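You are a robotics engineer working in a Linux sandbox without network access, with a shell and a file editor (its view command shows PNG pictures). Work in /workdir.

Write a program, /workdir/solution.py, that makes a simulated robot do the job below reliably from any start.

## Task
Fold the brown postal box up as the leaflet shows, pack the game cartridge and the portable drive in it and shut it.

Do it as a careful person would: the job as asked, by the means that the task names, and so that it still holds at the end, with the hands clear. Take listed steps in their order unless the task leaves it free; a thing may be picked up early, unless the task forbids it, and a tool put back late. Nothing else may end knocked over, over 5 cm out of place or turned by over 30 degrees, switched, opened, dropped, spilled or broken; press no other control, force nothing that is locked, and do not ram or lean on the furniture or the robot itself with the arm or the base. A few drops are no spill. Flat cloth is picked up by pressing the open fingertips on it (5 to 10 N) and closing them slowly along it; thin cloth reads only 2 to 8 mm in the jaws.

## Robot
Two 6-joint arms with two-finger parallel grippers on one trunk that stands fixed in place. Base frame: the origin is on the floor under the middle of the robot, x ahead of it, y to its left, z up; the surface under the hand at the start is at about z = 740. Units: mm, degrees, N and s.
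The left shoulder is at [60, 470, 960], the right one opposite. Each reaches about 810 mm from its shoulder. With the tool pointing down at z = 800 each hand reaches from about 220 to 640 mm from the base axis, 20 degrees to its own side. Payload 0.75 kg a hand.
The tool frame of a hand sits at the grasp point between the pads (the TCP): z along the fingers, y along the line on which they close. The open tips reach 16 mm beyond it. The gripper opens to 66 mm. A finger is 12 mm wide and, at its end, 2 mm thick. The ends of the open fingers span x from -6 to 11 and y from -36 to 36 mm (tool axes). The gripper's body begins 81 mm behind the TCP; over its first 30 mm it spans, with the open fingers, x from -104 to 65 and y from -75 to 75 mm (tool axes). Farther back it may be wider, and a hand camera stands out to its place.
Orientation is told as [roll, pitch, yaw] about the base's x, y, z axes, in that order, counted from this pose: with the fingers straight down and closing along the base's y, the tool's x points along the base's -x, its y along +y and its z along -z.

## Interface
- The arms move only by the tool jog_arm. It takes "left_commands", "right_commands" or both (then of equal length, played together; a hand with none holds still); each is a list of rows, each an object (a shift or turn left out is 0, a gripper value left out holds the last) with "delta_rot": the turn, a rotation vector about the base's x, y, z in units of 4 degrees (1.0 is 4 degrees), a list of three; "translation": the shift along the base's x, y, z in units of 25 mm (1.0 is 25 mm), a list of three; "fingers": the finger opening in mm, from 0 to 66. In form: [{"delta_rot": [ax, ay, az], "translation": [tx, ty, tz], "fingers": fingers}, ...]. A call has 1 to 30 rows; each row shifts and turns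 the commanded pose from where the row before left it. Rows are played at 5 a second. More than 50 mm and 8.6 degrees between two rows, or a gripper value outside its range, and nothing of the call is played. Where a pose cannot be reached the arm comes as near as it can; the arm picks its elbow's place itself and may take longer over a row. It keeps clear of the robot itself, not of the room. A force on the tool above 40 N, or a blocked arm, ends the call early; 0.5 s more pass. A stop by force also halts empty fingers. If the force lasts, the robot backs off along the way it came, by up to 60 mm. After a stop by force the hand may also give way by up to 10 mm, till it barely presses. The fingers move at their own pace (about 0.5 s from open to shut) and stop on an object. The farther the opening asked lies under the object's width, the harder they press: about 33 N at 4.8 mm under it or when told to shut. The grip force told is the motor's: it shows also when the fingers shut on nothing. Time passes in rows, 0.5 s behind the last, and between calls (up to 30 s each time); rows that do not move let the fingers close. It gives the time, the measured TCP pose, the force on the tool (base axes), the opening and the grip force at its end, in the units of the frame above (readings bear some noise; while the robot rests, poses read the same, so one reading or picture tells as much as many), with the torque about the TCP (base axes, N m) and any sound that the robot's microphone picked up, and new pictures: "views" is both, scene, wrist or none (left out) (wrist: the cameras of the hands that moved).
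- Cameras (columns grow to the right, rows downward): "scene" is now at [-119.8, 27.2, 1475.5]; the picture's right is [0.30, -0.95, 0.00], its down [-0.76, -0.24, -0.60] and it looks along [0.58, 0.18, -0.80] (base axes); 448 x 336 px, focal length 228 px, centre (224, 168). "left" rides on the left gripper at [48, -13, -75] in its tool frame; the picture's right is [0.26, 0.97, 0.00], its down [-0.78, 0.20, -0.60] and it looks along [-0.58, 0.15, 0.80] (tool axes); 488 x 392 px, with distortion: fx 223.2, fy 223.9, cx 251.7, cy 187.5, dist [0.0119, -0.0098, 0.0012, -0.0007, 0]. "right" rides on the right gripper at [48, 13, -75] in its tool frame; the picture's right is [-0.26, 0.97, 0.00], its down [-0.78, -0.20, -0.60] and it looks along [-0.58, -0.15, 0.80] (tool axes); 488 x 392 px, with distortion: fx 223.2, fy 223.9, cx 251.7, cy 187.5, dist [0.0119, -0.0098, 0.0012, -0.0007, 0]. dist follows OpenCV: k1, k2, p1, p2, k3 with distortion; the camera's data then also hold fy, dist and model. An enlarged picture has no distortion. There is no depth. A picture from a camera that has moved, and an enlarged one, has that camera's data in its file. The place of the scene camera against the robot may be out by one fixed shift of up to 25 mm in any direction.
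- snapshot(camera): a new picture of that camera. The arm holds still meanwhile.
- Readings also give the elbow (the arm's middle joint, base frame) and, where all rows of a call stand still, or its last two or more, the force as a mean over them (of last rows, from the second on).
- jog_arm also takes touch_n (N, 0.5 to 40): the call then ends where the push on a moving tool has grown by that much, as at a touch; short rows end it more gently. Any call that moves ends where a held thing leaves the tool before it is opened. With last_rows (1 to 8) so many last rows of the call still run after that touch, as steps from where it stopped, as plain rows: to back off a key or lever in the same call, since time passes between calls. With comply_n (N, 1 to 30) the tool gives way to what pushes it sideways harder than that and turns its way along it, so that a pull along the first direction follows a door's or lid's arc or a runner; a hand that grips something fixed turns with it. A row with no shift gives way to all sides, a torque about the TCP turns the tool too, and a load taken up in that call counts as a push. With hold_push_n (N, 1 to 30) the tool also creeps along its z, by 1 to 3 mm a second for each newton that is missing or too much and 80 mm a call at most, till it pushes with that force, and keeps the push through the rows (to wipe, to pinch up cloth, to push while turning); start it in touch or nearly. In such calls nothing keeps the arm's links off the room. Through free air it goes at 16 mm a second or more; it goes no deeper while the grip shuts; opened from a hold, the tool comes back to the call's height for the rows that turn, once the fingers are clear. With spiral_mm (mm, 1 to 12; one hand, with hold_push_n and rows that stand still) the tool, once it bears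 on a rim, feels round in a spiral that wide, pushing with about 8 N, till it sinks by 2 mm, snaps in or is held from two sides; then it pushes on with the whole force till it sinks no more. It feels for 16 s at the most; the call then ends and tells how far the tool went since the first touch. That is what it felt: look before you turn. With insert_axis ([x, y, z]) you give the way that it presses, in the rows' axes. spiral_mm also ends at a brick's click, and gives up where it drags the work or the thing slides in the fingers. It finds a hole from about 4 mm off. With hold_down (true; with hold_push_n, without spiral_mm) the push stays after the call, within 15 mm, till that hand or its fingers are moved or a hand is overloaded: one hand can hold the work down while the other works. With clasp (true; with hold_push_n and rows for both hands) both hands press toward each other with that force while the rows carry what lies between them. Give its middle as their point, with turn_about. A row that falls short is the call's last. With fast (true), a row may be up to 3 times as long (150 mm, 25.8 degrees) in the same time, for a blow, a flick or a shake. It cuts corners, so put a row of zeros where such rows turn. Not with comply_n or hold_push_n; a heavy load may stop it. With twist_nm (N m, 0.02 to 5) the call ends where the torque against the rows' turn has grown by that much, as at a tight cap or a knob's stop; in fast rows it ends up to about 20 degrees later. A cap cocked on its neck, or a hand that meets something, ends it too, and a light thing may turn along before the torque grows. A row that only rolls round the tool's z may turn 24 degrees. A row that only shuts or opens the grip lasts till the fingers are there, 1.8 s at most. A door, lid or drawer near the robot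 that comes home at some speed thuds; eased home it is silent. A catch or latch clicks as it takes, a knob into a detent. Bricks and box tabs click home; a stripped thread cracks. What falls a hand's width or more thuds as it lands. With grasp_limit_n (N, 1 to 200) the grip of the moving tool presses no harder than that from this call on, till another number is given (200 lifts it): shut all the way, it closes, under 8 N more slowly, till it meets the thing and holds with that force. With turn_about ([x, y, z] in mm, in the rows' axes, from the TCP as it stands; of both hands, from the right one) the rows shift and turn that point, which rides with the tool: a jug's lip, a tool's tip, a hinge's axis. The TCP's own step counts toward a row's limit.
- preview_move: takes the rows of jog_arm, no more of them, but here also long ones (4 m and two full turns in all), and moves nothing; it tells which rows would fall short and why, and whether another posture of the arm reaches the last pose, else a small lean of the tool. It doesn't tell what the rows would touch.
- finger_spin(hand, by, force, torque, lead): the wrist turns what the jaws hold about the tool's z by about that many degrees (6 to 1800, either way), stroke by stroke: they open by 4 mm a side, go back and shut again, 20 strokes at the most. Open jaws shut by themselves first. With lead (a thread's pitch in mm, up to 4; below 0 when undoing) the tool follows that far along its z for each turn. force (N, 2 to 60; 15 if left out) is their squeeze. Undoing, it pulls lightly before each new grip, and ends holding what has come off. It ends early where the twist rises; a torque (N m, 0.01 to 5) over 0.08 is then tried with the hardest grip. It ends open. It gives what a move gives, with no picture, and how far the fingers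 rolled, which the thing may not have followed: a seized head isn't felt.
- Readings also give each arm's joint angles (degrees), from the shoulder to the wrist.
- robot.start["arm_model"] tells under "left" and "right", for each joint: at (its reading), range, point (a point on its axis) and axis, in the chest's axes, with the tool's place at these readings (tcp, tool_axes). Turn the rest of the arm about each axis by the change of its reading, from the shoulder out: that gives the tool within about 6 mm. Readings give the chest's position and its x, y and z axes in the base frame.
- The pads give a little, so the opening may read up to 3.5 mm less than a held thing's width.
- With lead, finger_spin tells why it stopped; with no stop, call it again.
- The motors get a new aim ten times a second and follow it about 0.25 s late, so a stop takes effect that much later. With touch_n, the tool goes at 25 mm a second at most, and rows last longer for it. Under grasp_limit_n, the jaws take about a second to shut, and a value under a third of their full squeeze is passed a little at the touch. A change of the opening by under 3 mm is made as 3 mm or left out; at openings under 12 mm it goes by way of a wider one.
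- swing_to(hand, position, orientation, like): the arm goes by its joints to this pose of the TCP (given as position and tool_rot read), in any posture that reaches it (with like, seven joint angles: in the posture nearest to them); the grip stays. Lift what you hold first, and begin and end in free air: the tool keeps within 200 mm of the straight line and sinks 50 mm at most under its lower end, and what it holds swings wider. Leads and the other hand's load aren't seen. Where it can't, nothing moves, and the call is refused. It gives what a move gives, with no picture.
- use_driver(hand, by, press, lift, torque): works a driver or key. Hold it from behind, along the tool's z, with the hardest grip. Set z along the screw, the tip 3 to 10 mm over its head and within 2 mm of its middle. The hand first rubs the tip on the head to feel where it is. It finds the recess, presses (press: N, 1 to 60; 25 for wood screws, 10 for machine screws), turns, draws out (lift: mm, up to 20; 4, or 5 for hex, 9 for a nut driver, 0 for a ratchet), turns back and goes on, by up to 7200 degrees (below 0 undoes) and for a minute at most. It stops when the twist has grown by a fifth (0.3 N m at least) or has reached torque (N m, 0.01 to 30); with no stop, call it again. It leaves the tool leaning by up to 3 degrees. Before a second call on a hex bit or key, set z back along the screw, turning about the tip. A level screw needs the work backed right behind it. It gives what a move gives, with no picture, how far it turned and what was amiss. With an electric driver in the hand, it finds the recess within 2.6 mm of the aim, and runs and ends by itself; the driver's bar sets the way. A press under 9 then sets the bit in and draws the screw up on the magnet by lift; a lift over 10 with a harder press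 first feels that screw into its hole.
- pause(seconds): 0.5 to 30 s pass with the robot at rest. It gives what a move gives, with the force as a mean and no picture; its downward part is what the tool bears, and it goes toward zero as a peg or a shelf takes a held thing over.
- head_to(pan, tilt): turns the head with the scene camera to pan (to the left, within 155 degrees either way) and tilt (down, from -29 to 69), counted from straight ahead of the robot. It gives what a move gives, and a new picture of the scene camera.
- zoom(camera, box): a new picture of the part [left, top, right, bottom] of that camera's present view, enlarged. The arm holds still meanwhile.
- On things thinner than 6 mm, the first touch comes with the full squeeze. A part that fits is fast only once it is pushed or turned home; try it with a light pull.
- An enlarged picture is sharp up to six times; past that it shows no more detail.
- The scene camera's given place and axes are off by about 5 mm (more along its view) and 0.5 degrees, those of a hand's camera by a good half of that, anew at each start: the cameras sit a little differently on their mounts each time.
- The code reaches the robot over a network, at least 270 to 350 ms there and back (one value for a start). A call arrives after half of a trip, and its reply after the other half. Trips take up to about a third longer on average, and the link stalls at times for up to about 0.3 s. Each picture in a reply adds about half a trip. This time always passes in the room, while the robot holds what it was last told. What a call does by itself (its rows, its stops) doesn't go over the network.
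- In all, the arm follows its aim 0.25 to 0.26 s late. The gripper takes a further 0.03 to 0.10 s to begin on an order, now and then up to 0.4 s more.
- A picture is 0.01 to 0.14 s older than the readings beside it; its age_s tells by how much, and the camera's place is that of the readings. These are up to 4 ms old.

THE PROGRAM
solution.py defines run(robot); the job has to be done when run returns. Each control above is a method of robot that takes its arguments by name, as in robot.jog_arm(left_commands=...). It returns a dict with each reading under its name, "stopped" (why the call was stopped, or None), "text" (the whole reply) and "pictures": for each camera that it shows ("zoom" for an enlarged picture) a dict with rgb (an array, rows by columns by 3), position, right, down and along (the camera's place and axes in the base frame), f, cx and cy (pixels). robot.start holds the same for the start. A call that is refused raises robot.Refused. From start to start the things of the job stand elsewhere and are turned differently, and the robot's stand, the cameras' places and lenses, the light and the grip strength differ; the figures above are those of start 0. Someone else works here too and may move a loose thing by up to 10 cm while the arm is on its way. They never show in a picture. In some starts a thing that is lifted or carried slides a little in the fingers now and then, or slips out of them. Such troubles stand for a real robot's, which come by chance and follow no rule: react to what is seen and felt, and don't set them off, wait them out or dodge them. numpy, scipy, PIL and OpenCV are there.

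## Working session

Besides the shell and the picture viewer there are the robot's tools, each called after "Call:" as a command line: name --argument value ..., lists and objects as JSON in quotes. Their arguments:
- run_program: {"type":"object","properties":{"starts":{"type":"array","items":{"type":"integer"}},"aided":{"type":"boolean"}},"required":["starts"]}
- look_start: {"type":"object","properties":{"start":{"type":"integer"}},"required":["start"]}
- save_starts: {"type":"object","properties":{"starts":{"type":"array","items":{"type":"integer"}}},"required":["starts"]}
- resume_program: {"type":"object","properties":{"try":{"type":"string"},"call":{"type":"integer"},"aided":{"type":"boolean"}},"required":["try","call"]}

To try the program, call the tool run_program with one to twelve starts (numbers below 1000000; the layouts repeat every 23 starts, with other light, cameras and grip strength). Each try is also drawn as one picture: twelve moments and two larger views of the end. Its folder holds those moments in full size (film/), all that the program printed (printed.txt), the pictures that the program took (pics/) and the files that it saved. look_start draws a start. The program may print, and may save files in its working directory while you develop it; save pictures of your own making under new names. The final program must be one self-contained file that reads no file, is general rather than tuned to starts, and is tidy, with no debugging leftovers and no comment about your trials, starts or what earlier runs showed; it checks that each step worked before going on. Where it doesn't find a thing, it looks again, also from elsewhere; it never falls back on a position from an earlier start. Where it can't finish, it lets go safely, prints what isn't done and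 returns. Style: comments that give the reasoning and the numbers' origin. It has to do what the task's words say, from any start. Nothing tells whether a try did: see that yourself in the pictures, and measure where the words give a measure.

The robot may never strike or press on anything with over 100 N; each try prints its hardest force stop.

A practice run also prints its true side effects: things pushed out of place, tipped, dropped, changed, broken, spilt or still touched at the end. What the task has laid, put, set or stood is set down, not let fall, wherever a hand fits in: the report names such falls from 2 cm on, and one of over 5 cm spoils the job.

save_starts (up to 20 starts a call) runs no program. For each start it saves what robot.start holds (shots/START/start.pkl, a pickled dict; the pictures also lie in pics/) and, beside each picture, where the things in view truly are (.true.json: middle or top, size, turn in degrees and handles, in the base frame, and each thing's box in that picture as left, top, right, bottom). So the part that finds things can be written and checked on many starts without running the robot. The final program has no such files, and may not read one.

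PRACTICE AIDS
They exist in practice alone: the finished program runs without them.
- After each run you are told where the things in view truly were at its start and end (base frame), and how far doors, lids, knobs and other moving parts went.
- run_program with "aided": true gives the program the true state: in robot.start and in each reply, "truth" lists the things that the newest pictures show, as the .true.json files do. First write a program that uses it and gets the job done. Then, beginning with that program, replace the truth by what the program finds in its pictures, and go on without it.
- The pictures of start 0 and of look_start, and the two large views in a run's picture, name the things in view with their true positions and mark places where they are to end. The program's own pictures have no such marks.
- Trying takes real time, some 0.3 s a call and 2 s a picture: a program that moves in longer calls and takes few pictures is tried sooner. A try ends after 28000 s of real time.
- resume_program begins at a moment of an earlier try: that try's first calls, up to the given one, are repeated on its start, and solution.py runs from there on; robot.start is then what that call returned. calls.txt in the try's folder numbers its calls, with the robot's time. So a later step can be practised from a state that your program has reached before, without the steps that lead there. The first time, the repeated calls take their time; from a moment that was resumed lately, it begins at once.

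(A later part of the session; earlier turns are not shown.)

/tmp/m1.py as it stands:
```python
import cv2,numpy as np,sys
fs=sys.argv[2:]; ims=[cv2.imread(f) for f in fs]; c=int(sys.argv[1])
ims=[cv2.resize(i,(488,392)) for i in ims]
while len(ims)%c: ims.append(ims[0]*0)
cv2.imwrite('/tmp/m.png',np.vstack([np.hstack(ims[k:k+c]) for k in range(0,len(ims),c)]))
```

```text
truly, at the end (base frame, mm): brown postal box middle [436.0, 152.0, 741.0], turned 0.0 degrees; game cartridge middle [404.0, 146.0, 751.0], turned 92.0 degrees; brown postal box inside top [436.0, 154.0, 743.0], turned 0.0 degrees; portable drive middle [472.0, 151.0, 751.0], turned -90.0 degrees; brown postal box lid flap middle [435.0, 243.0, 899.0], turned to 85.9 degrees (shut 90.0, open 0.0); brown postal box lid middle [435.0, 255.0, 836.0], turned to 33.9 degrees (shut 90.0, open 0.0); network lead middle [362.0, -213.0, 743.0]; brown postal box left lid wing middle [354.0, 237.0, 841.0], turned to 93.1 degrees (shut 90.0, open 0.0); network plug middle [484.0, -241.0, 746.0], turned -90.0 degrees; brown postal box right lid wing middle [517.0, 238.0, 841.0], turned to 92.9 degrees (shut 90.0, open 0.0); network plug middle [484.0, -185.0, 746.0], turned -90.0 degrees; video lead middle [360.0, -80.0, 743.0]; video plug middle [480.0, -108.0, 745.0], turned -90.0 degrees; brown postal box back wall middle [436.0, 232.0, 760.0], turned to 49.1 degrees (shut 90.0, open 0.0); brown postal box left back ear middle [377.0, 212.0, 765.0], turned to 91.1 degrees (shut 90.0, open 0.0); brown postal box right back ear middle [494.0, 212.0, 765.0], turned to 91.2 degrees (shut 90.0, open 0.0)
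truly, parts that move: brown postal box left front ear turns from 90 (shut) to 0 (open) degrees: -0 at the start, -25.5 to 147.5 on the way, 89.6 at the end; brown postal box front wall turns from 90 (shut) to 0 (open) degrees: -0 at the start, -0 to 90.7 on the way, 89.4 at the end; brown postal box wall top turns from 90 (shut) to 0 (open) degrees: -0 at the start, -0 to 98.4 on the way, 86.8 at the end; brown postal box left side turns from 90 (shut) to 0 (open) degrees: -0 at the start, -0 to 147.3 on the way, 91.6 at the end; brown postal box inner wall turns from 90 (shut) to 0 (open) degrees: 0 at the start, 0 to 108.1 on the way, 92.3 at the end; brown postal box left back ear turns from 90 (shut) to 0 (open) degrees: 0 at the start, -25.8 to 154 on the way, 91.1 at the end; brown postal box back wall turns from 90 (shut) to 0 (open) degrees: -0 at the start, -0.9 to 91 on the way, 49.1 at the end; brown postal box right front ear turns from 90 (shut) to 0 (open) degrees: -0 at the start, -21.6 to 152.1 on the way, 89.6 at the end
Done: find the box
Done: fold up the sides
Done: turn in the ears
Done: raise the front wall
Done: roll it over and lock its tabs
Done: fold the wings and the flap
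Done: raise the back wall
Done: pack the cartridge and the drive
Could not shut the lid: stopped in row 8 (left hand): the force on the tool passed its limit at 40 N (the readings are from after the stop); the
Could not shut the lid: stopped in row 2 (left hand): the force on the tool passed its limit at 46 N (the readings are from after the stop); the
Stopped: could not shut the lid. Not done: shut the lid

start 13: the program ran to its end; ended at 120 s after 56 calls; force stops 0; side effects: parcel is still touched; picture: runs/081_start13/film.png
truly, at the start (base frame, mm): brown postal box middle [458.0, 323.0, 741.0], turned 7.0 degrees; game cartridge middle [312.0, 24.0, 748.0], turned 101.0 degrees; brown postal box inside top [458.0, 325.0, 743.0], turned 7.0 degrees; portable drive middle [453.0, 4.0, 748.0], turned -144.0 degrees; video lead middle [310.0, -130.0, 743.0]; brown postal box left back ear middle [338.0, 397.0, 741.0], turned to 0.0 degrees (shut 90.0, open 0.0); brown postal box left side middle [348.0, 310.0, 741.0], turned to -0.0 degrees (shut 90.0, open 0.0); video plug middle [430.0, -102.0, 745.0], turned -90.0 degrees; brown postal box back wall middle [447.0, 411.0, 741.0], turned to -0.0 degrees (shut 90.0, open 0.0); brown postal box left lid wing middle [338.0, 484.0, 741.0], turned to 0.0 degrees (shut 90.0, open 0.0); brown postal box left front ear middle [359.0, 220.0, 741.0], turned to -0.0 degrees (shut 90.0, open 0.0); brown postal box lid middle [437.0, 493.0, 741.0], turned to -0.0 degrees (shut 90.0, open 0.0); video plug middle [430.0, -158.0, 745.0], turned -90.0 degrees; brown postal box front wall middle [469.0, 236.0, 741.0], turned to -0.0 degrees (shut 90.0, open 0.0); brown postal box inner wall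 middle [476.0, 182.0, 741.0], turned to 0.0 degrees (shut 90.0, open 0.0); brown postal box wall top middle [472.0, 208.0, 741.0], turned to -0.0 degrees (shut 90.0, open 0.0)
truly, at the end (base frame, mm): brown postal box middle [385.0, 540.0, 1120.0], turned 89.0 degrees; game cartridge middle [312.0, 24.0, 748.0], turned 101.0 degrees; brown postal box inside top [383.0, 539.0, 1121.0], turned 89.0 degrees; portable drive middle [453.0, 4.0, 748.0], turned -144.0 degrees; brown postal box left side middle [384.0, 485.0, 1026.0], turned to 23.6 degrees (shut 90.0, open 0.0); brown postal box left front ear middle [474.0, 485.0, 1026.0], turned to -0.0 degrees (shut 90.0, open 0.0); brown postal box left back ear middle [297.0, 485.0, 1027.0], turned to 0.1 degrees (shut 90.0, open 0.0); brown postal box front wall middle [473.0, 540.0, 1120.0], turned to 0.1 degrees (shut 90.0, open 0.0); brown postal box back wall middle [297.0, 541.0, 1120.0], turned to -2.0 degrees (shut 90.0, open 0.0); brown postal box wall top middle [501.0, 540.0, 1119.0], turned to 0.0 degrees (shut 90.0, open 0.0); brown postal box inner wall middle [528.0, 539.0, 1119.0], turned to -0.0 degrees (shut 90.0, open 0.0); brown postal box left lid wing middle [210.0, 503.0, 1029.0], turned to 0.1 degrees (shut 90.0, open 0.0); brown postal box lid middle [214.0, 545.0, 1119.0], turned to -1.0 degrees (shut 90.0, open 0.0); brown postal box right side middle [386.0, 588.0, 1220.0], turned to -0.0 degrees (shut 90.0, open 0.0); brown postal box right back ear middle [298.0, 588.0, 1220.0], turned to 0.0 degrees (shut 90.0, open 0.0); brown postal box lid flap middle [136.0, 549.0, 1118.0], turned to -0.0 degrees (shut 90.0, open 0.0)
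truly, parts that move: brown postal box left back ear turns from 90 (shut) to 0 (open) degrees: 0 at the start, 0 to 0.1 on the way, 0.1 at the end; brown postal box left side turns from 90 (shut) to 0 (open) degrees: -0 at the start, -0 to 48.6 on the way, 23.6 at the end; brown postal box back wall turns from 90 (shut) to 0 (open) degrees: -0 at the start, -2.1 to 0.2 on the way, -2 at the end; brown postal box left lid wing turns from 90 (shut) to 0 (open) degrees: 0 at the start, 0 to 0.1 on the way, 0.1 at the end; brown postal box left front ear turns from 90 (shut) to 0 (open) degrees: -0 at the start, -0 to -0 on the way, -0 at the end; brown postal box lid turns from 90 (shut) to 0 (open) degrees: -0 at the start, -1 to -0 on the way, -1 at the end; brown postal box front wall turns from 90 (shut) to 0 (open) degrees: -0 at the start, -0 to 0.1 on the way, 0.1 at the end; brown postal box inner wall turns from 90 (shut) to 0 (open) degrees: 0 at the start, 0 to 0 on the way, -0 at the end
Done: find the box
Stopped: the box is not as expected. Not done: fold up the sides; turn in the ears; raise the front wall; roll it over and lock its tabs; fold the wings and the flap; raise the back wall; pack the cartridge and the drive; shut the lid

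start 15: the program ran to its end; ended at 1053 s after 480 calls; force stops 0; side effects: none; picture: runs/081_start15/film.png
truly, at the start (base frame, mm): brown postal box middle [349.0, 244.0, 741.0], turned -87.0 degrees; game cartridge middle [360.0, 19.0, 748.0], turned -142.0 degrees; brown postal box inside top [351.0, 244.0, 743.0], turned -87.0 degrees; portable drive middle [549.0, 74.0, 748.0], turned 50.0 degrees; brown postal box left back ear middle [431.0, 358.0, 741.0], turned to 0.0 degrees (shut 90.0, open 0.0); brown postal box left side middle [344.0, 354.0, 741.0], turned to 0.0 degrees (shut 90.0, open 0.0); brown postal box left lid wing middle [518.0, 352.0, 741.0], turned to 0.0 degrees (shut 90.0, open 0.0); new stick module middle [439.0, -820.0, 775.0], turned -89.0 degrees; brown postal box back wall middle [437.0, 248.0, 741.0], turned to -0.0 degrees (shut 90.0, open 0.0); brown postal box left front ear middle [254.0, 350.0, 741.0], turned to -0.0 degrees (shut 90.0, open 0.0); gamepad faceplate middle [445.0, -840.0, 776.0], turned -90.0 degrees; brown postal box lid middle [520.0, 252.0, 741.0], turned to -0.0 degrees (shut 90.0, open 0.0); modular gamepad shell middle [428.0, -840.0, 761.0], turned -90.0 degrees; right stick module middle [439.0, -860.0, 775.0], turned -91.0 degrees; brown postal box front wall middle [261.0, 240.0, 741.0], turned to -0.0 degrees (shut 90.0, open 0.0); brown postal box wall top middle [234.0, 238.0, 741.0], turned to -0.0 degrees (shut 90.0, open 0.0)
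truly, at the end (base frame, mm): brown postal box middle [429.0, 251.0, 741.0], turned -4.0 degrees; game cartridge middle [397.0, 254.0, 751.0], turned -92.0 degrees; brown postal box inside top [429.0, 253.0, 743.0], turned -4.0 degrees; portable drive middle [462.0, 249.0, 751.0], turned 86.0 degrees; network lead middle [312.0, -263.0, 743.0]; network plug middle [434.0, -291.0, 746.0], turned -90.0 degrees; network plug middle [434.0, -235.0, 746.0], turned -90.0 degrees; brown postal box left back ear middle [374.0, 316.0, 766.0], turned to 89.4 degrees (shut 90.0, open 0.0); brown postal box back wall middle [434.0, 316.0, 766.0], turned to 87.4 degrees (shut 90.0, open 0.0); video plug middle [430.0, -158.0, 745.0], turned -90.0 degrees; brown postal box lid middle [430.0, 258.0, 789.0], turned to 93.2 degrees (shut 90.0, open 0.0); video lead middle [310.0, -130.0, 743.0]; brown postal box right back ear middle [493.0, 308.0, 765.0], turned to 89.4 degrees (shut 90.0, open 0.0); brown postal box left lid wing middle [349.0, 261.0, 771.0], turned to 93.3 degrees (shut 90.0, open 0.0); brown postal box left side middle [343.0, 257.0, 766.0], turned to 89.4 degrees (shut 90.0, open 0.0); video plug middle [430.0, -102.0, 745.0], turned -90.0 degrees
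truly, parts that move: brown postal box left back ear turns from 90 (shut) to 0 (open) degrees: 0 at the start, -32.9 to 144.5 on the way, 89.4 at the end; brown postal box left side turns from 90 (shut) to 0 (open) degrees: 0 at the start, 0 to 149.6 on the way, 89.4 at the end; brown postal box left lid wing turns from 90 (shut) to 0 (open) degrees: 0 at the start, 0 to 156.9 on the way, 93.3 at the end; brown postal box back wall turns from 90 (shut) to 0 (open) degrees: -0 at the start, -0.6 to 90.5 on the way, 87.4 at the end; brown postal box left front ear turns from 90 (shut) to 0 (open) degrees: -0 at the start, -32.3 to 150.2 on the way, 89.6 at the end; brown postal box lid turns from 90 (shut) to 0 (open) degrees: -0 at the start, -0.2 to 93.2 on the way, 93.2 at the end; brown postal box front wall turns from 90 (shut) to 0 (open) degrees: -0 at the start, -0 to 90.6 on the way, 89.4 at the end; brown postal box wall top turns from 90 (shut) to 0 (open) degrees: -0 at the start, -0 to 97.8 on the way, 86.9 at the end
Done: find the box
Done: fold up the sides
Done: turn in the ears
Done: raise the front wall
Done: roll it over and lock its tabs
Done: fold the wings and the flap
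Done: raise the back wall
Done: pack the cartridge and the drive
Done: shut the lid

start 16: the program ran to its end; ended at 1022 s after 462 calls; force stops 0; side effects: none; picture: runs/081_start16/film.png
truly, at the start (base frame, mm): brown postal box middle [317.0, 251.0, 741.0], turned -84.0 degrees; game cartridge middle [335.0, 34.0, 748.0], turned -109.0 degrees; brown postal box inside top [319.0, 251.0, 743.0], turned -84.0 degrees; portable drive middle [608.0, 94.0, 748.0], turned 127.0 degrees; brown postal box left side middle [306.0, 361.0, 741.0], turned to 0.0 degrees (shut 90.0, open 0.0); brown postal box left back ear middle [394.0, 369.0, 741.0], turned to 0.0 degrees (shut 90.0, open 0.0); left lock ring middle [439.0, -820.0, 774.0], turned -90.0 degrees; new stick module middle [439.0, -820.0, 775.0], turned -89.0 degrees; brown postal box left front ear middle [217.0, 352.0, 741.0], turned to -0.0 degrees (shut 90.0, open 0.0); brown postal box left lid wing middle [481.0, 367.0, 741.0], turned to 0.0 degrees (shut 90.0, open 0.0); gamepad faceplate middle [445.0, -840.0, 776.0], turned -90.0 degrees; modular gamepad shell middle [428.0, -840.0, 761.0], turned -90.0 degrees; right lock ring middle [439.0, -860.0, 774.0], turned -90.0 degrees; right stick module middle [439.0, -860.0, 775.0], turned -91.0 degrees; brown postal box back wall middle [405.0, 259.0, 741.0], turned to -0.0 degrees (shut 90.0, open 0.0); brown postal box front wall middle [229.0, 242.0, 741.0], turned to -0.0 degrees (shut 90.0, open 0.0)
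truly, at the end (base frame, mm): brown postal box middle [412.0, 254.0, 741.0], turned -7.0 degrees; game cartridge middle [380.0, 258.0, 751.0], turned 82.0 degrees; brown postal box inside top [412.0, 255.0, 743.0], turned -7.0 degrees; portable drive middle [447.0, 249.0, 751.0], turned -97.0 degrees; network lead middle [312.0, -263.0, 743.0]; network plug middle [434.0, -291.0, 746.0], turned -90.0 degrees; network plug middle [434.0, -235.0, 746.0], turned -90.0 degrees; brown postal box left back ear middle [360.0, 321.0, 766.0], turned to 89.5 degrees (shut 90.0, open 0.0); brown postal box back wall middle [420.0, 318.0, 766.0], turned to 87.5 degrees (shut 90.0, open 0.0); brown postal box lid middle [413.0, 261.0, 788.0], turned to 93.9 degrees (shut 90.0, open 0.0); video plug middle [430.0, -158.0, 745.0], turned -90.0 degrees; brown postal box right back ear middle [479.0, 307.0, 766.0], turned to 89.6 degrees (shut 90.0, open 0.0); video lead middle [310.0, -130.0, 743.0]; brown postal box left lid wing middle [332.0, 268.0, 770.0], turned to 91.7 degrees (shut 90.0, open 0.0); brown postal box left side middle [326.0, 264.0, 766.0], turned to 89.8 degrees (shut 90.0, open 0.0); video plug middle [430.0, -102.0, 745.0], turned -90.0 degrees
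truly, parts that move: brown postal box left side turns from 90 (shut) to 0 (open) degrees: 0 at the start, 0 to 153.5 on the way, 89.8 at the end; brown postal box left back ear turns from 90 (shut) to 0 (open) degrees: 0 at the start, -54.3 to 154.4 on the way, 89.5 at the end; brown postal box left front ear turns from 90 (shut) to 0 (open) degrees: -0 at the start, -54.4 to 149.4 on the way, 89.6 at the end; brown postal box left lid wing turns from 90 (shut) to 0 (open) degrees: 0 at the start, 0 to 154.2 on the way, 91.7 at the end; brown postal box back wall turns from 90 (shut) to 0 (open) degrees: -0 at the start, -0.9 to 90.5 on the way, 87.5 at the end; brown postal box front wall turns from 90 (shut) to 0 (open) degrees: -0 at the start, -0 to 90.9 on the way, 89.4 at the end; brown postal box lid turns from 90 (shut) to 0 (open) degrees: -0 at the start, -0.4 to 93.9 on the way, 93.9 at the end; brown postal box right side turns from 90 (shut) to 0 (open) degrees: 0 at the start, 0 to 148.3 on the way, 89.6 at the end
Done: find the box
Done: fold up the sides
Done: turn in the ears
Done: raise the front wall
Done: roll it over and lock its tabs
Done: fold the wings and the flap
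Done: raise the back wall
Done: pack the cartridge and the drive
Done: shut the lid

start 19: the program ran to its end; ended at 203 s after 95 calls; force stops 0; side effects: parcel is still touched; picture: runs/081_start19/film.png
truly, at the start (base frame, mm): brown postal box middle [385.0, 303.0, 741.0], turned -111.0 degrees; game cartridge middle [275.0, 36.0, 748.0], turned -45.0 degrees; brown postal box inside top [386.0, 302.0, 743.0], turned -111.0 degrees; portable drive middle [410.0, 66.0, 748.0], turned -61.0 degrees; left lock ring middle [439.0, -820.0, 774.0], turned -90.0 degrees; new stick module middle [439.0, -820.0, 775.0], turned -89.0 degrees; gamepad faceplate middle [445.0, -840.0, 776.0], turned -90.0 degrees; modular gamepad shell middle [428.0, -840.0, 761.0], turned -90.0 degrees; right lock ring middle [439.0, -860.0, 774.0], turned -90.0 degrees; right stick module middle [439.0, -860.0, 775.0], turned -91.0 degrees; brown postal box left side middle [425.0, 406.0, 741.0], turned to 0.0 degrees (shut 90.0, open 0.0); network plug middle [434.0, -291.0, 746.0], turned -90.0 degrees; brown postal box left front ear middle [341.0, 439.0, 741.0], turned to -0.0 degrees (shut 90.0, open 0.0); brown postal box left back ear middle [507.0, 374.0, 741.0], turned to 0.0 degrees (shut 90.0, open 0.0); brown postal box front wall middle [303.0, 335.0, 741.0], turned to -0.0 degrees (shut 90.0, open 0.0); brown postal box back wall middle [467.0, 271.0, 741.0], turned to -0.0 degrees (shut 90.0, open 0.0)
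truly, at the end (base frame, mm): brown postal box middle [377.0, 542.0, 1122.0], turned -96.0 degrees; game cartridge middle [275.0, 36.0, 748.0], turned -45.0 degrees; brown postal box inside top [379.0, 541.0, 1123.0], turned -96.0 degrees; portable drive middle [410.0, 66.0, 748.0], turned -61.0 degrees; brown postal box right side middle [372.0, 493.0, 1023.0], turned to 6.5 degrees (shut 90.0, open 0.0); brown postal box right back ear middle [460.0, 493.0, 1020.0], turned to 0.4 degrees (shut 90.0, open 0.0); brown postal box right front ear middle [283.0, 494.0, 1027.0], turned to 0.2 degrees (shut 90.0, open 0.0); brown postal box back wall middle [465.0, 542.0, 1118.0], turned to -0.6 degrees (shut 90.0, open 0.0); brown postal box front wall middle [289.0, 543.0, 1126.0], turned to 0.7 degrees (shut 90.0, open 0.0); brown postal box wall top middle [261.0, 543.0, 1128.0], turned to -0.0 degrees (shut 90.0, open 0.0); brown postal box inner wall middle [235.0, 543.0, 1129.0], turned to -0.0 degrees (shut 90.0, open 0.0); brown postal box right lid wing middle [547.0, 500.0, 1024.0], turned to 0.4 degrees (shut 90.0, open 0.0); brown postal box lid middle [548.0, 542.0, 1114.0], turned to -0.2 degrees (shut 90.0, open 0.0); brown postal box left lid wing middle [555.0, 584.0, 1205.0], turned to 0.0 degrees (shut 90.0, open 0.0); brown postal box lid flap middle [626.0, 542.0, 1111.0], turned to -0.0 degrees (shut 90.0, open 0.0); network lead middle [312.0, -263.0, 743.0]
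truly, parts that move: brown postal box left side turns from 90 (shut) to 0 (open) degrees: 0 at the start, 0 to 145.2 on the way, 85 at the end; brown postal box left front ear turns from 90 (shut) to 0 (open) degrees: -0 at the start, -20 to -0 on the way, -7.3 at the end; brown postal box left back ear turns from 90 (shut) to 0 (open) degrees: 0 at the start, -20.3 to 0.1 on the way, -7.7 at the end; brown postal box front wall turns from 90 (shut) to 0 (open) degrees: -0 at the start, -0 to 0.8 on the way, 0.7 at the end; brown postal box back wall turns from 90 (shut) to 0 (open) degrees: -0 at the start, -0.6 to 0.2 on the way, -0.6 at the end; brown postal box wall top turns from 90 (shut) to 0 (open) degrees: -0 at the start, -0 to -0 on the way, -0 at the end; brown postal box inner wall turns from 90 (shut) to 0 (open) degrees: -0 at the start, -0 to -0 on the way, -0 at the end; brown postal box right side turns from 90 (shut) to 0 (open) degrees: 0 at the start, 0 to 6.5 on the way, 6.5 at the end
Done: find the box
Stopped: the box is not as expected. Not done: fold up the sides; turn in the ears; raise the front wall; roll it over and lock its tabs; fold the wings and the flap; raise the back wall; pack the cartridge and the drive; shut the lid

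start 20: the program ran to its end; ended at 1186 s after 562 calls; force stops 1, the hardest at 40 N; side effects: none; picture: runs/081_start20/film.png
truly, at the start (base frame, mm): brown postal box middle [403.0, 299.0, 741.0], turned 0.0 degrees; game cartridge middle [425.0, 71.0, 748.0], turned 82.0 degrees; brown postal box inside top [403.0, 301.0, 743.0], turned 0.0 degrees; portable drive middle [379.0, -37.0, 748.0], turned 175.0 degrees; video lead middle [310.0, -130.0, 743.0]; brown postal box inner wall middle [402.0, 156.0, 741.0], turned to 0.0 degrees (shut 90.0, open 0.0); brown postal box back wall middle [403.0, 387.0, 741.0], turned to -0.0 degrees (shut 90.0, open 0.0); brown postal box left front ear middle [292.0, 209.0, 741.0], turned to -0.0 degrees (shut 90.0, open 0.0); brown postal box lid middle [404.0, 470.0, 741.0], turned to -0.0 degrees (shut 90.0, open 0.0); brown postal box left back ear middle [293.0, 387.0, 741.0], turned to 0.0 degrees (shut 90.0, open 0.0); brown postal box left lid wing middle [304.0, 473.0, 741.0], turned to 0.0 degrees (shut 90.0, open 0.0); brown postal box wall top middle [402.0, 183.0, 741.0], turned to -0.0 degrees (shut 90.0, open 0.0); video plug middle [430.0, -102.0, 745.0], turned -90.0 degrees; brown postal box front wall middle [403.0, 211.0, 741.0], turned to -0.0 degrees (shut 90.0, open 0.0); brown postal box left side middle [292.0, 299.0, 741.0], turned to -0.0 degrees (shut 90.0, open 0.0); brown postal box lid flap middle [404.0, 549.0, 741.0], turned to 0.0 degrees (shut 90.0, open 0.0)
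truly, at the end (base frame, mm): brown postal box middle [424.0, 256.0, 741.0], turned -5.0 degrees; game cartridge middle [393.0, 260.0, 751.0], turned -94.0 degrees; brown postal box inside top [424.0, 257.0, 743.0], turned -5.0 degrees; portable drive middle [458.0, 254.0, 751.0], turned -94.0 degrees; network lead middle [312.0, -263.0, 743.0]; network plug middle [434.0, -291.0, 746.0], turned -90.0 degrees; brown postal box left back ear middle [370.0, 321.0, 766.0], turned to 89.4 degrees (shut 90.0, open 0.0); network plug middle [434.0, -235.0, 746.0], turned -90.0 degrees; brown postal box back wall middle [430.0, 321.0, 766.0], turned to 87.4 degrees (shut 90.0, open 0.0); brown postal box lid middle [425.0, 263.0, 789.0], turned to 93.3 degrees (shut 90.0, open 0.0); brown postal box right back ear middle [489.0, 312.0, 766.0], turned to 89.4 degrees (shut 90.0, open 0.0); video plug middle [430.0, -158.0, 745.0], turned -90.0 degrees; brown postal box left lid wing middle [344.0, 267.0, 771.0], turned to 92.6 degrees (shut 90.0, open 0.0); video lead middle [310.0, -130.0, 743.0]; brown postal box left side middle [338.0, 263.0, 766.0], turned to 89.5 degrees (shut 90.0, open 0.0); brown postal box right lid wing middle [505.0, 253.0, 771.0], turned to 92.8 degrees (shut 90.0, open 0.0)
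truly, parts that move: brown postal box inner wall turns from 90 (shut) to 0 (open) degrees: 0 at the start, 0 to 109.9 on the way, 90.9 at the end; brown postal box back wall turns from 90 (shut) to 0 (open) degrees: -0 at the start, -1 to 90.5 on the way, 87.4 at the end; brown postal box left front ear turns from 90 (shut) to 0 (open) degrees: -0 at the start, -25.9 to 150.5 on the way, 89.6 at the end; brown postal box lid turns from 90 (shut) to 0 (open) degrees: -0 at the start, -0.2 to 93.3 on the way, 93.3 at the end; brown postal box left back ear turns from 90 (shut) to 0 (open) degrees: 0 at the start, -26.3 to 154.6 on the way, 89.4 at the end; brown postal box left lid wing turns from 90 (shut) to 0 (open) degrees: 0 at the start, 0 to 155.9 on the way, 92.6 at the end; brown postal box wall top turns from 90 (shut) to 0 (open) degrees: -0 at the start, -0 to 98.3 on the way, 88.2 at the end; brown postal box front wall turns from 90 (shut) to 0 (open) degrees: -0 at the start, -0 to 90.6 on the way, 89.4 at the end
Done: find the box
Could not fold the side: stopped in row 10 (left hand): the force on the tool passed its limit at 40 N (the readings are from after the stop); th
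Done: fold up the sides
Done: turn in the ears
Done: raise the front wall
Done: roll it over and lock its tabs
Done: fold the wings and the flap
Done: raise the back wall
Done: pack the cartridge and the drive
Done: shut the lid

start 25: the program ran to its end; ended at 1043 s after 479 calls; force stops 0; side effects: none; picture: runs/081_start25/film.png
truly, at the start (base frame, mm): brown postal box middle [459.0, 327.0, 741.0], turned 29.0 degrees; game cartridge middle [341.0, 6.0, 748.0], turned -138.0 degrees; brown postal box inside top [458.0, 328.0, 743.0], turned 29.0 degrees; portable drive middle [514.0, 60.0, 748.0], turned -163.0 degrees; brown postal box lid middle [376.0, 476.0, 741.0], turned to -0.0 degrees (shut 90.0, open 0.0); brown postal box lid flap middle [337.0, 545.0, 741.0], turned to 0.0 degrees (shut 90.0, open 0.0); brown postal box back wall middle [416.0, 404.0, 741.0], turned to -0.0 degrees (shut 90.0, open 0.0); brown postal box left lid wing middle [287.0, 430.0, 741.0], turned to 0.0 degrees (shut 90.0, open 0.0); brown postal box right lid wing middle [461.0, 527.0, 741.0], turned to 0.0 degrees (shut 90.0, open 0.0); brown postal box left back ear middle [320.0, 350.0, 741.0], turned to 0.0 degrees (shut 90.0, open 0.0); brown postal box right back ear middle [513.0, 457.0, 741.0], turned to 0.0 degrees (shut 90.0, open 0.0); left lock ring middle [439.0, -820.0, 774.0], turned -90.0 degrees; new stick module middle [439.0, -820.0, 775.0], turned -89.0 degrees; gamepad faceplate middle [445.0, -840.0, 776.0], turned -90.0 degrees; brown postal box left side middle [362.0, 273.0, 741.0], turned to -0.0 degrees (shut 90.0, open 0.0); modular gamepad shell middle [428.0, -840.0, 761.0], turned -90.0 degrees
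truly, at the end (base frame, mm): brown postal box middle [412.0, 248.0, 741.0], turned -5.0 degrees; game cartridge middle [380.0, 252.0, 751.0], turned 85.0 degrees; brown postal box inside top [412.0, 250.0, 743.0], turned -5.0 degrees; portable drive middle [449.0, 243.0, 751.0], turned -95.0 degrees; network lead middle [312.0, -263.0, 743.0]; network plug middle [434.0, -291.0, 746.0], turned -90.0 degrees; network plug middle [434.0, -235.0, 746.0], turned -90.0 degrees; brown postal box left back ear middle [358.0, 314.0, 766.0], turned to 89.5 degrees (shut 90.0, open 0.0); brown postal box back wall middle [418.0, 313.0, 766.0], turned to 87.5 degrees (shut 90.0, open 0.0); brown postal box lid middle [413.0, 255.0, 788.0], turned to 94.3 degrees (shut 90.0, open 0.0); video plug middle [430.0, -158.0, 745.0], turned -90.0 degrees; brown postal box right back ear middle [476.0, 303.0, 765.0], turned to 89.5 degrees (shut 90.0, open 0.0); video lead middle [310.0, -130.0, 743.0]; brown postal box left lid wing middle [331.0, 260.0, 770.0], turned to 91.0 degrees (shut 90.0, open 0.0); brown postal box left side middle [326.0, 255.0, 766.0], turned to 89.6 degrees (shut 90.0, open 0.0); video plug middle [430.0, -102.0, 745.0], turned -90.0 degrees
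truly, parts that move: brown postal box lid turns from 90 (shut) to 0 (open) degrees: -0 at the start, -0.2 to 94.3 on the way, 94.3 at the end; brown postal box lid flap turns from 90 (shut) to 0 (open) degrees: 0 at the start, -0.1 to 120.3 on the way, 85.4 at the end; brown postal box back wall turns from 90 (shut) to 0 (open) degrees: -0 at the start, -0.9 to 90.5 on the way, 87.5 at the end; brown postal box left lid wing turns from 90 (shut) to 0 (open) degrees: 0 at the start, 0 to 153.4 on the way, 91 at the end; brown postal box right lid wing turns from 90 (shut) to 0 (open) degrees: 0 at the start, 0 to 157.3 on the way, 93.6 at the end; brown postal box left back ear turns from 90 (shut) to 0 (open) degrees: 0 at the start, -27.9 to 155.8 on the way, 89.5 at the end; brown postal box right back ear turns from 90 (shut) to 0 (open) degrees: 0 at the start, -30.8 to 156.1 on the way, 89.5 at the end; brown postal box left side turns from 90 (shut) to 0 (open) degrees: -0 at the start, -0 to 148.3 on the way, 89.6 at the end
Done: find the box
Done: fold up the sides
Done: turn in the ears
Done: raise the front wall
Done: roll it over and lock its tabs
Done: fold the wings and the flap
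Done: raise the back wall
Done: pack the cartridge and the drive
Done: shut the lid
```

```bash
cd /workdir; for s in 10 13 19; do echo "=== $s"; cut -c1-230 runs/081_start$s/log.txt | grep -v "^.*STEP get" | tail -n +8 | head -48; done
```

```text
=== 10
[22 40s]      feel -0.9
[28 54s]   see raise_panel/prise a=0.80 (335,286,-72) err(-3,-5,-0.6) side-=21 | off:  | T (338,291,741,-71,t0) side-=22 1.0s
[30 56s]   see fold_over/approach a=0.79 (335,286,-72) err(-3,-5,-0.6) side-=20 | off:  | T (338,291,741,-71,t0) side-=22 0.1s
[33 62s]      feel -0.2
[35 67s] TEXT stopped in row 10 (left hand): the held thing left the tool; the commanded pose is now the measured one achieve/act/fold_over/follow
[39 74s]   see raise_panel/fold_over a=0.98 (342,280,-71) err(-3,-4,-0.4) side-=44 | off: side-+4 | T (345,284,742,-71,t0) side-=40 1.4s
[42 81s]      feel 0.2
[49 103s]   see raise_panel/fold_over a=0.74 (344,270,-70) err(-3,-4,-0.3) side-=83 fe-=-12 be-=-5 | off: be--5 fe--12 | T (347,274,741,-70,t0) side-=82 fe-=-0 be-=-0 1.8s
[51 106s]   see pull/approach a=0.70 (344,269,-70) err(-3,-5,-0.4) side-=83 | off: be--5 fe--12 | T (347,274,741,-70,t0) side-=82 0.1s
[54 112s]      pinch 2.00 32.60
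[57 118s]   see drag/pull a=0.15 (355,377,-108) err(-3,-6,-5.2) side-=83 | off: be--5 fe--12 | T (358,383,742,-103,t0) side-=83 1.8s
[62 124s]   see pull/search a=0.81 (354,379,-103) err(-4,-4,0.1) side-=84 | off: fe--12 be--5 | T (358,383,742,-103,t0) side-=83 2.1s
[66 132s]   see prise/approach a=0.77 (354,378,-103) err(-4,-5,-0.0)  | off: be--5 fe--12 | T (358,383,742,-103,t0)  0.2s
[69 137s]      feel -1.3
[74 147s]   see raise_panel/prise a=0.78 (351,381,-103) err(-5,-6,-0.1) side+=2 | off: be--5 fe--12 | T (356,387,742,-103,t0) side+=2 1.1s
[76 150s]   see prise/approach a=0.81 (352,382,-103) err(-4,-5,-0.2)  | off: be--5 fe--12 | T (356,387,742,-103,t0)  0.3s
[79 156s]      feel -1.1
[85 169s]   see raise_panel/prise a=0.86 (357,386,-108) err(-5,-7,-0.5) side+=23 | off: be--5 fe--12 | T (362,393,742,-107,t0) side+=23 2.1s
[88 176s]      feel -1.0
[93 186s]   see raise_panel/fold_over a=0.36 (358,387,-107) err(4,30,-0.3) side+=47 | off: side++4 be--5 fe--12 | T (354,357,862,-107,t64) side+=43 2.0s
[98 193s]   see fold_over/search a=0.26 (404,477,-105) err(48,19,-0.2) side+=48 | off: side++5 be--5 fe--12 | T (356,458,977,-105,t65) side+=43 2.6s
[102 200s]   see fold_over/search a=0.00 (357,386,-108) err(-23,-154,-18.5) side+=47 | off: side++4 be--5 fe--12 | T (380,540,1108,-89,t64) side+=43 3.5s
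[102 200s]   see fold_over/search a=0.00 (363,344,-58) err(-17,-196,31.5) side+=47 | off: side++4 be--5 fe--12 | T (380,540,1108,-89,t64) side+=43 2.5s
[102 200s]   see fold_over/search a=0.00 (386,417,-158) err(6,-123,-68.5) side+=47 | off: side++4 be--5 fe--12 | T (380,540,1108,-89,t64) side+=43 2.6s
[102 200s]   see fold_over/search a=0.00 (398,321,-8) err(18,-219,81.5) side+=47 | off: side++4 be--5 fe--12 | T (380,540,1108,-89,t64) side+=43 2.7s
[102 200s]   see fold_over/search a=0.00 (428,415,152) err(48,-125,-118.5) side+=47 | off: side++4 be--5 fe--12 | T (380,540,1108,-89,t64) side+=43 2.7s
[106 218s]   see fold_over/search a=0.26 (404,468,-106) err(46,10,-0.7) side+=61 | off: side++17 be--5 fe--12 | T (358,458,996,-105,t65) side+=43 2.7s
[110 225s]   see fold_over/search a=0.00 (357,386,-108) err(-25,-156,-18.5) side+=47 | off: side++4 be--5 fe--12 | T (382,542,1108,-89,t64) side+=43 2.9s
[110 225s]   see fold_over/search a=0.00 (363,344,-58) err(-19,-198,31.5) side+=47 | off: side++4 be--5 fe--12 | T (382,542,1108,-89,t64) side+=43 3.3s
[110 225s]   see fold_over/search a=0.00 (386,417,-158) err(4,-125,-68.5) side+=47 | off: side++4 be--5 fe--12 | T (382,542,1108,-89,t64) side+=43 3.3s
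[110 225s]   see fold_over/search a=0.00 (398,321,-8) err(16,-221,81.5) side+=47 | off: side++4 be--5 fe--12 | T (382,542,1108,-89,t64) side+=43 3.0s
[110 225s]   see fold_over/search a=0.00 (428,415,152) err(46,-127,-118.5) side+=47 | off: side++4 be--5 fe--12 | T (382,542,1108,-89,t64) side+=43 2.9s
[114 243s]   see fold_over/search a=0.28 (403,467,-106) err(44,9,-0.8) side+=63 | off: side++20 be--5 fe--12 | T (359,458,1019,-105,t65) side+=43 3.0s
[114 243s] PRINT Stopped: the box is not as expected. Not done: fold up the sides; turn in the ears; raise the front wall; roll it over and lock its tabs; fold the wings and the flap; raise the back wall; pack the cartridge and th
[121 254s] END (381,541,1110,-89,t64) side+=43 (313.0, 51.0, 748.0, -139.0, 0) (517.0, 55.0, 748.0, -139.0, 0) wall 365
=== 13
[22 42s]      feel -0.4
[28 55s]   see raise_panel/prise a=0.50 (462,319,6) err(44,5,-0.0) side-=21 | off:  | T (418,314,857,6,t61) side-=24 1.1s
[33 63s]   see prise/search a=0.01 (453,323,7) err(51,-134,-68.1) side-=21 | off:  | T (402,457,990,75,t65) side-=24 2.4s
[37 70s]   see prise/search a=0.00 (452,322,7) err(66,-219,-81.1) side-=21 | off:  | T (386,541,1119,88,t65) side-=24 2.5s
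[37 70s]   see prise/search a=0.00 (487,344,57) err(101,-197,-31.1) side-=21 | off:  | T (386,541,1119,88,t65) side-=24 2.4s
[37 70s]   see prise/search a=0.00 (411,335,-43) err(25,-206,-131.1) side-=21 | off:  | T (386,541,1119,88,t65) side-=24 3.5s
[37 70s]   see prise/search a=0.00 (493,386,107) err(107,-155,18.9) side-=21 | off:  | T (386,541,1119,88,t65) side-=24 2.3s
[37 70s]   see prise/search a=0.00 (396,374,-93) err(10,-167,178.9) side-=21 | off:  | T (386,541,1119,88,t65) side-=24 2.2s
[41 86s]   see prise/search a=0.25 (531,490,77) err(130,33,2.7) side-=33 | off: side-+9 | T (401,457,1009,74,t65) side-=24 3.4s
[45 92s]   see prise/search a=0.00 (487,344,57) err(102,-197,-32.1) side-=21 | off:  | T (385,541,1121,89,t65) side-=24 2.6s
[45 92s]   see prise/search a=0.00 (493,386,107) err(108,-155,17.9) side-=21 | off:  | T (385,541,1121,89,t65) side-=24 2.5s
[45 92s]   see prise/search a=0.00 (452,322,7) err(67,-219,-82.1) side-=21 | off:  | T (385,541,1121,89,t65) side-=24 2.5s
[45 92s]   see prise/search a=0.00 (465,417,157) err(80,-124,67.9) side-=21 | off:  | T (385,541,1121,89,t65) side-=24 3.0s
[45 92s]   see prise/search a=0.00 (411,335,-43) err(26,-206,-132.1) side-=21 | off:  | T (385,541,1121,89,t65) side-=24 2.3s
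[49 109s]   see prise/search a=0.24 (533,490,76) err(132,34,1.3) side-=34 | off: side-+11 | T (401,456,1030,75,t65) side-=24 4.0s
[49 109s] PRINT Stopped: the box is not as expected. Not done: fold up the sides; turn in the ears; raise the front wall; roll it over and lock its tabs; fold the wings and the flap; raise the back wall; pack the cartridge and the
[56 119s] END (385,540,1120,89,t65) side-=24 (312.0, 24.0, 748.0, 101.0, 0) (453.0, 4.0, 748.0, -144.0, 0) wall 190
=== 19
[20 38s]      feel 0.2
[26 51s]   see raise_panel/prise a=0.87 (389,296,-107) err(-2,1,-0.4) side-=21 | off:  | T (391,295,741,-107,t0) side-=20 1.0s
[29 57s]      feel 0.1
[34 67s]   see raise_panel/fold_over a=0.97 (388,288,-106) err(-2,2,-0.6) side-=41 | off: side-+5 | T (390,286,741,-105,t0) side-=36 1.2s
[37 75s]      feel 0.1
[44 96s]   see raise_panel/fold_over a=0.81 (390,284,-106) err(-0,1,-0.5) side-=86 fe-=-12 be-=-7 | off: fe--4 | T (390,283,741,-105,t0) side-=86 fe-=-8 be-=-8 2.2s
[49 105s]   see prise/approach a=0.78 (391,283,-106) err(1,0,-0.6)  | off: fe--4 | T (390,283,741,-105,t0)  0.1s
[52 110s]      feel -0.4
[57 120s]   see raise_panel/prise a=0.78 (392,288,-108) err(0,-1,-0.8) side+=1 | off: fe--5 | T (392,289,741,-107,t0) side+=0 1.1s
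[59 123s]   see prise/approach a=0.77 (392,289,-108) err(0,0,-0.9)  | off: fe--5 | T (392,289,741,-107,t0)  0.1s
[62 128s]      feel 0.0
[67 138s]   see raise_panel/prise a=0.41 (407,311,-109) err(26,64,3.8) side+=2 | off: side+-4 fe--5 | T (381,247,862,-113,t64) side+=6 1.1s
[72 145s]   see prise/search a=0.26 (477,437,-118) err(70,67,4.1) side+=2 | off: side+-4 fe--5 | T (407,370,988,-122,t65) side+=6 4.6s
[76 152s]   see prise/search a=0.00 (392,289,-108) err(15,-254,-12.9) side+=2 | off: side+-4 fe--5 | T (377,543,1122,-95,t65) side+=6 2.4s
[76 152s]   see prise/search a=0.00 (397,247,-58) err(20,-296,37.1) side+=2 | off: side+-4 fe--5 | T (377,543,1122,-95,t65) side+=6 2.3s
[76 152s]   see prise/search a=0.00 (421,320,-158) err(44,-223,-62.9) side+=2 | off: side+-4 fe--5 | T (377,543,1122,-95,t65) side+=6 1.9s
[76 152s]   see prise/search a=0.00 (433,224,-8) err(56,-319,87.1) side+=2 | off: side+-4 fe--5 | T (377,543,1122,-95,t65) side+=6 2.3s
[76 152s]   see prise/search a=0.00 (463,318,152) err(86,-225,-112.9) side+=2 | off: side+-4 fe--5 | T (377,543,1122,-95,t65) side+=6 3.4s
[80 167s]   see prise/search a=0.22 (472,445,-118) err(62,73,5.5) side+=5 | off: fe--5 | T (410,372,1011,-123,t65) side+=6 2.9s
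[84 174s]   see prise/search a=0.00 (397,247,-58) err(19,-297,37.1) side+=2 | off: side+-4 fe--5 | T (378,544,1120,-95,t65) side+=6 2.6s
[84 174s]   see prise/search a=0.00 (433,224,-8) err(55,-320,87.1) side+=2 | off: side+-4 fe--5 | T (378,544,1120,-95,t65) side+=6 3.1s
[84 174s]   see prise/search a=0.00 (392,289,-108) err(14,-255,-12.9) side+=2 | off: side+-4 fe--5 | T (378,544,1120,-95,t65) side+=6 2.8s
[84 174s]   see prise/search a=0.00 (473,237,42) err(95,-307,137.1) side+=2 | off: side+-4 fe--5 | T (378,544,1120,-95,t65) side+=6 2.4s
[84 174s]   see prise/search a=0.00 (421,320,-158) err(43,-224,-62.9) side+=2 | off: side+-4 fe--5 | T (378,544,1120,-95,t65) side+=6 3.0s
[88 191s]   see prise/search a=0.09 (547,325,43) err(139,-48,165.0) side+=2 | off: side+-4 fe--5 | T (408,373,1030,-122,t65) side+=6 3.0s
[88 191s] PRINT Stopped: the box is not as expected. Not done: fold up the sides; turn in the ears; raise the front wall; roll it over and lock its tabs; fold the wings and the flap; raise the back wall; pack the cartridge and the
[95 202s] END (377,542,1122,-96,t65) side+=6 (275.0, 36.0, 748.0, -45.0, 0) (410.0, 66.0, 748.0, -61.0, 0) wall 303
```

```bash
cd /workdir; ls runs/081_start13/ runs/081_start13/film runs/081_start13/pics | head -90; cat runs/081_start13/calls.txt | sed -n 18,34p | cut -c1-260
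```

```text
runs/081_start13/:
calls.txt
ck_fold_sides.pkl
ck_get_ready.pkl
film
film.png
log.txt
pics
printed.txt
s006_get_ready.pkl
s008_calibrate.pkl
s019_approach.pkl
s028_prise.pkl
s033_search.pkl
s037_search.pkl
s041_search.pkl
s045_search.pkl
s049_search.pkl
solution.py
v006_get_ready.jpg
v008_calibrate.jpg
v019_approach.jpg
v028_prise.jpg
v033_search.jpg
v037_search.jpg
v041_search.jpg
v045_search.jpg
v049_search.jpg

runs/081_start13/film:
00_0s.png
01_11s.png
02_17s.png
03_29s.png
04_35s.png
05_48s.png
06_55s.png
07_68s.png
08_84s.png
09_107s.png
10_113s.png
11_120s.png

runs/081_start13/pics:
000_left.json
000_left.png
000_right.json
000_right.png
000_scene.json
000_scene.png
002_scene.json
002_scene.png
006_zoom.json
006_zoom.png
009_left.json
009_left.png
012_left.json
012_left.png
015_left.json
015_left.png
017_left.json
017_left.png
024_left.json
024_left.png
036_left.json
036_left.png
042_left.json
042_left.png
047_zoom.json
047_zoom.png
052_left.json
052_left.png
057_zoom.json
057_zoom.png
062_left.json
062_left.png
070_scene.json
070_scene.png
18 37.2 s jog_arm
19 37.5 s snapshot
20 39.2 s jog_arm
21 40.4 s jog_arm
22 42.2 s jog_arm
23 43.4 s jog_arm
24 45.0 s jog_arm
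25 47.9 s jog_arm
26 51.6 s pause
27 55.4 s jog_arm
28 55.7 s snapshot
29 58.5 s jog_arm
30 61.3 s jog_arm
31 62.3 s swing_to
32 63.4 s jog_arm
33 63.6 s snapshot
34 68.1 s jog_arm
```

View /workdir/runs/081_start13/film.png

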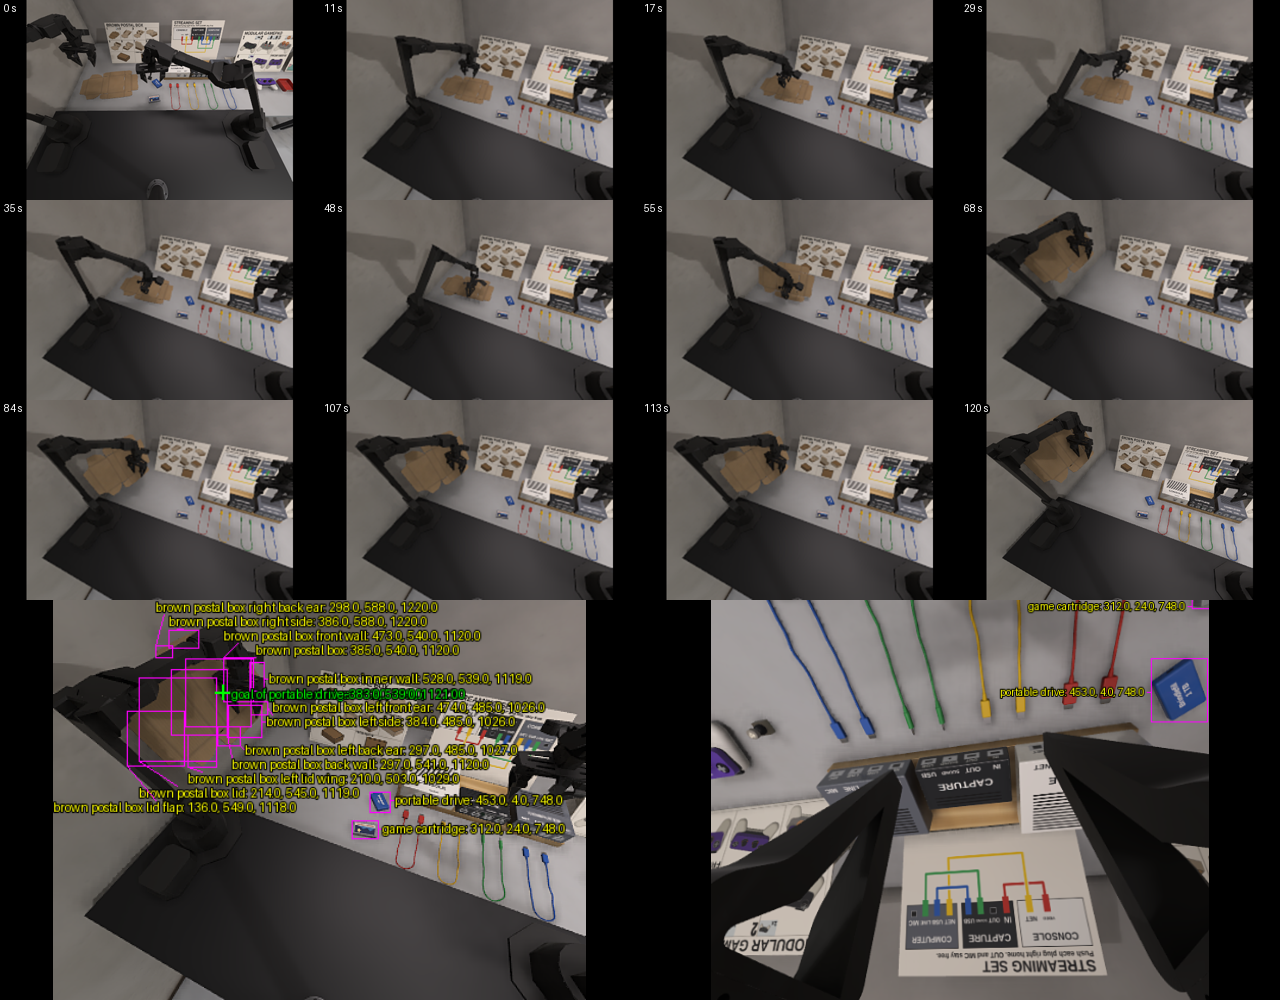

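```bash
cd /workdir; ls runs/081_start10/pics runs/081_start19/pics | grep left.png | tr '\n' ' '; python3 /tmp/m1.py 3 runs/081_start13/pics/036_left.png runs/081_start13/pics/042_left.png runs/081_start13/pics/047_zoom.png runs/081_start10/v093*.jpg runs/081_start10/v098*.jpg  runs/081_start19/v067*.jpg
```

```text
000_left.png 009_left.png 012_left.png 015_left.png 017_left.png 024_left.png 036_left.png 038_left.png 050_left.png 063_left.png 066_left.png 074_left.png 080_left.png 085_left.png 095_left.png 097_left.png 108_left.png 118_left.png 123_left.png 133_left.png 142_left.png 000_left.png 007_left.png 010_left.png 013_left.png 015_left.png 022_left.png 034_left.png 044_left.png 058_left.png 064_left.png 075_left.png 077_left.png 087_left.png 092_left.png 102_left.png 112_left.png 
```

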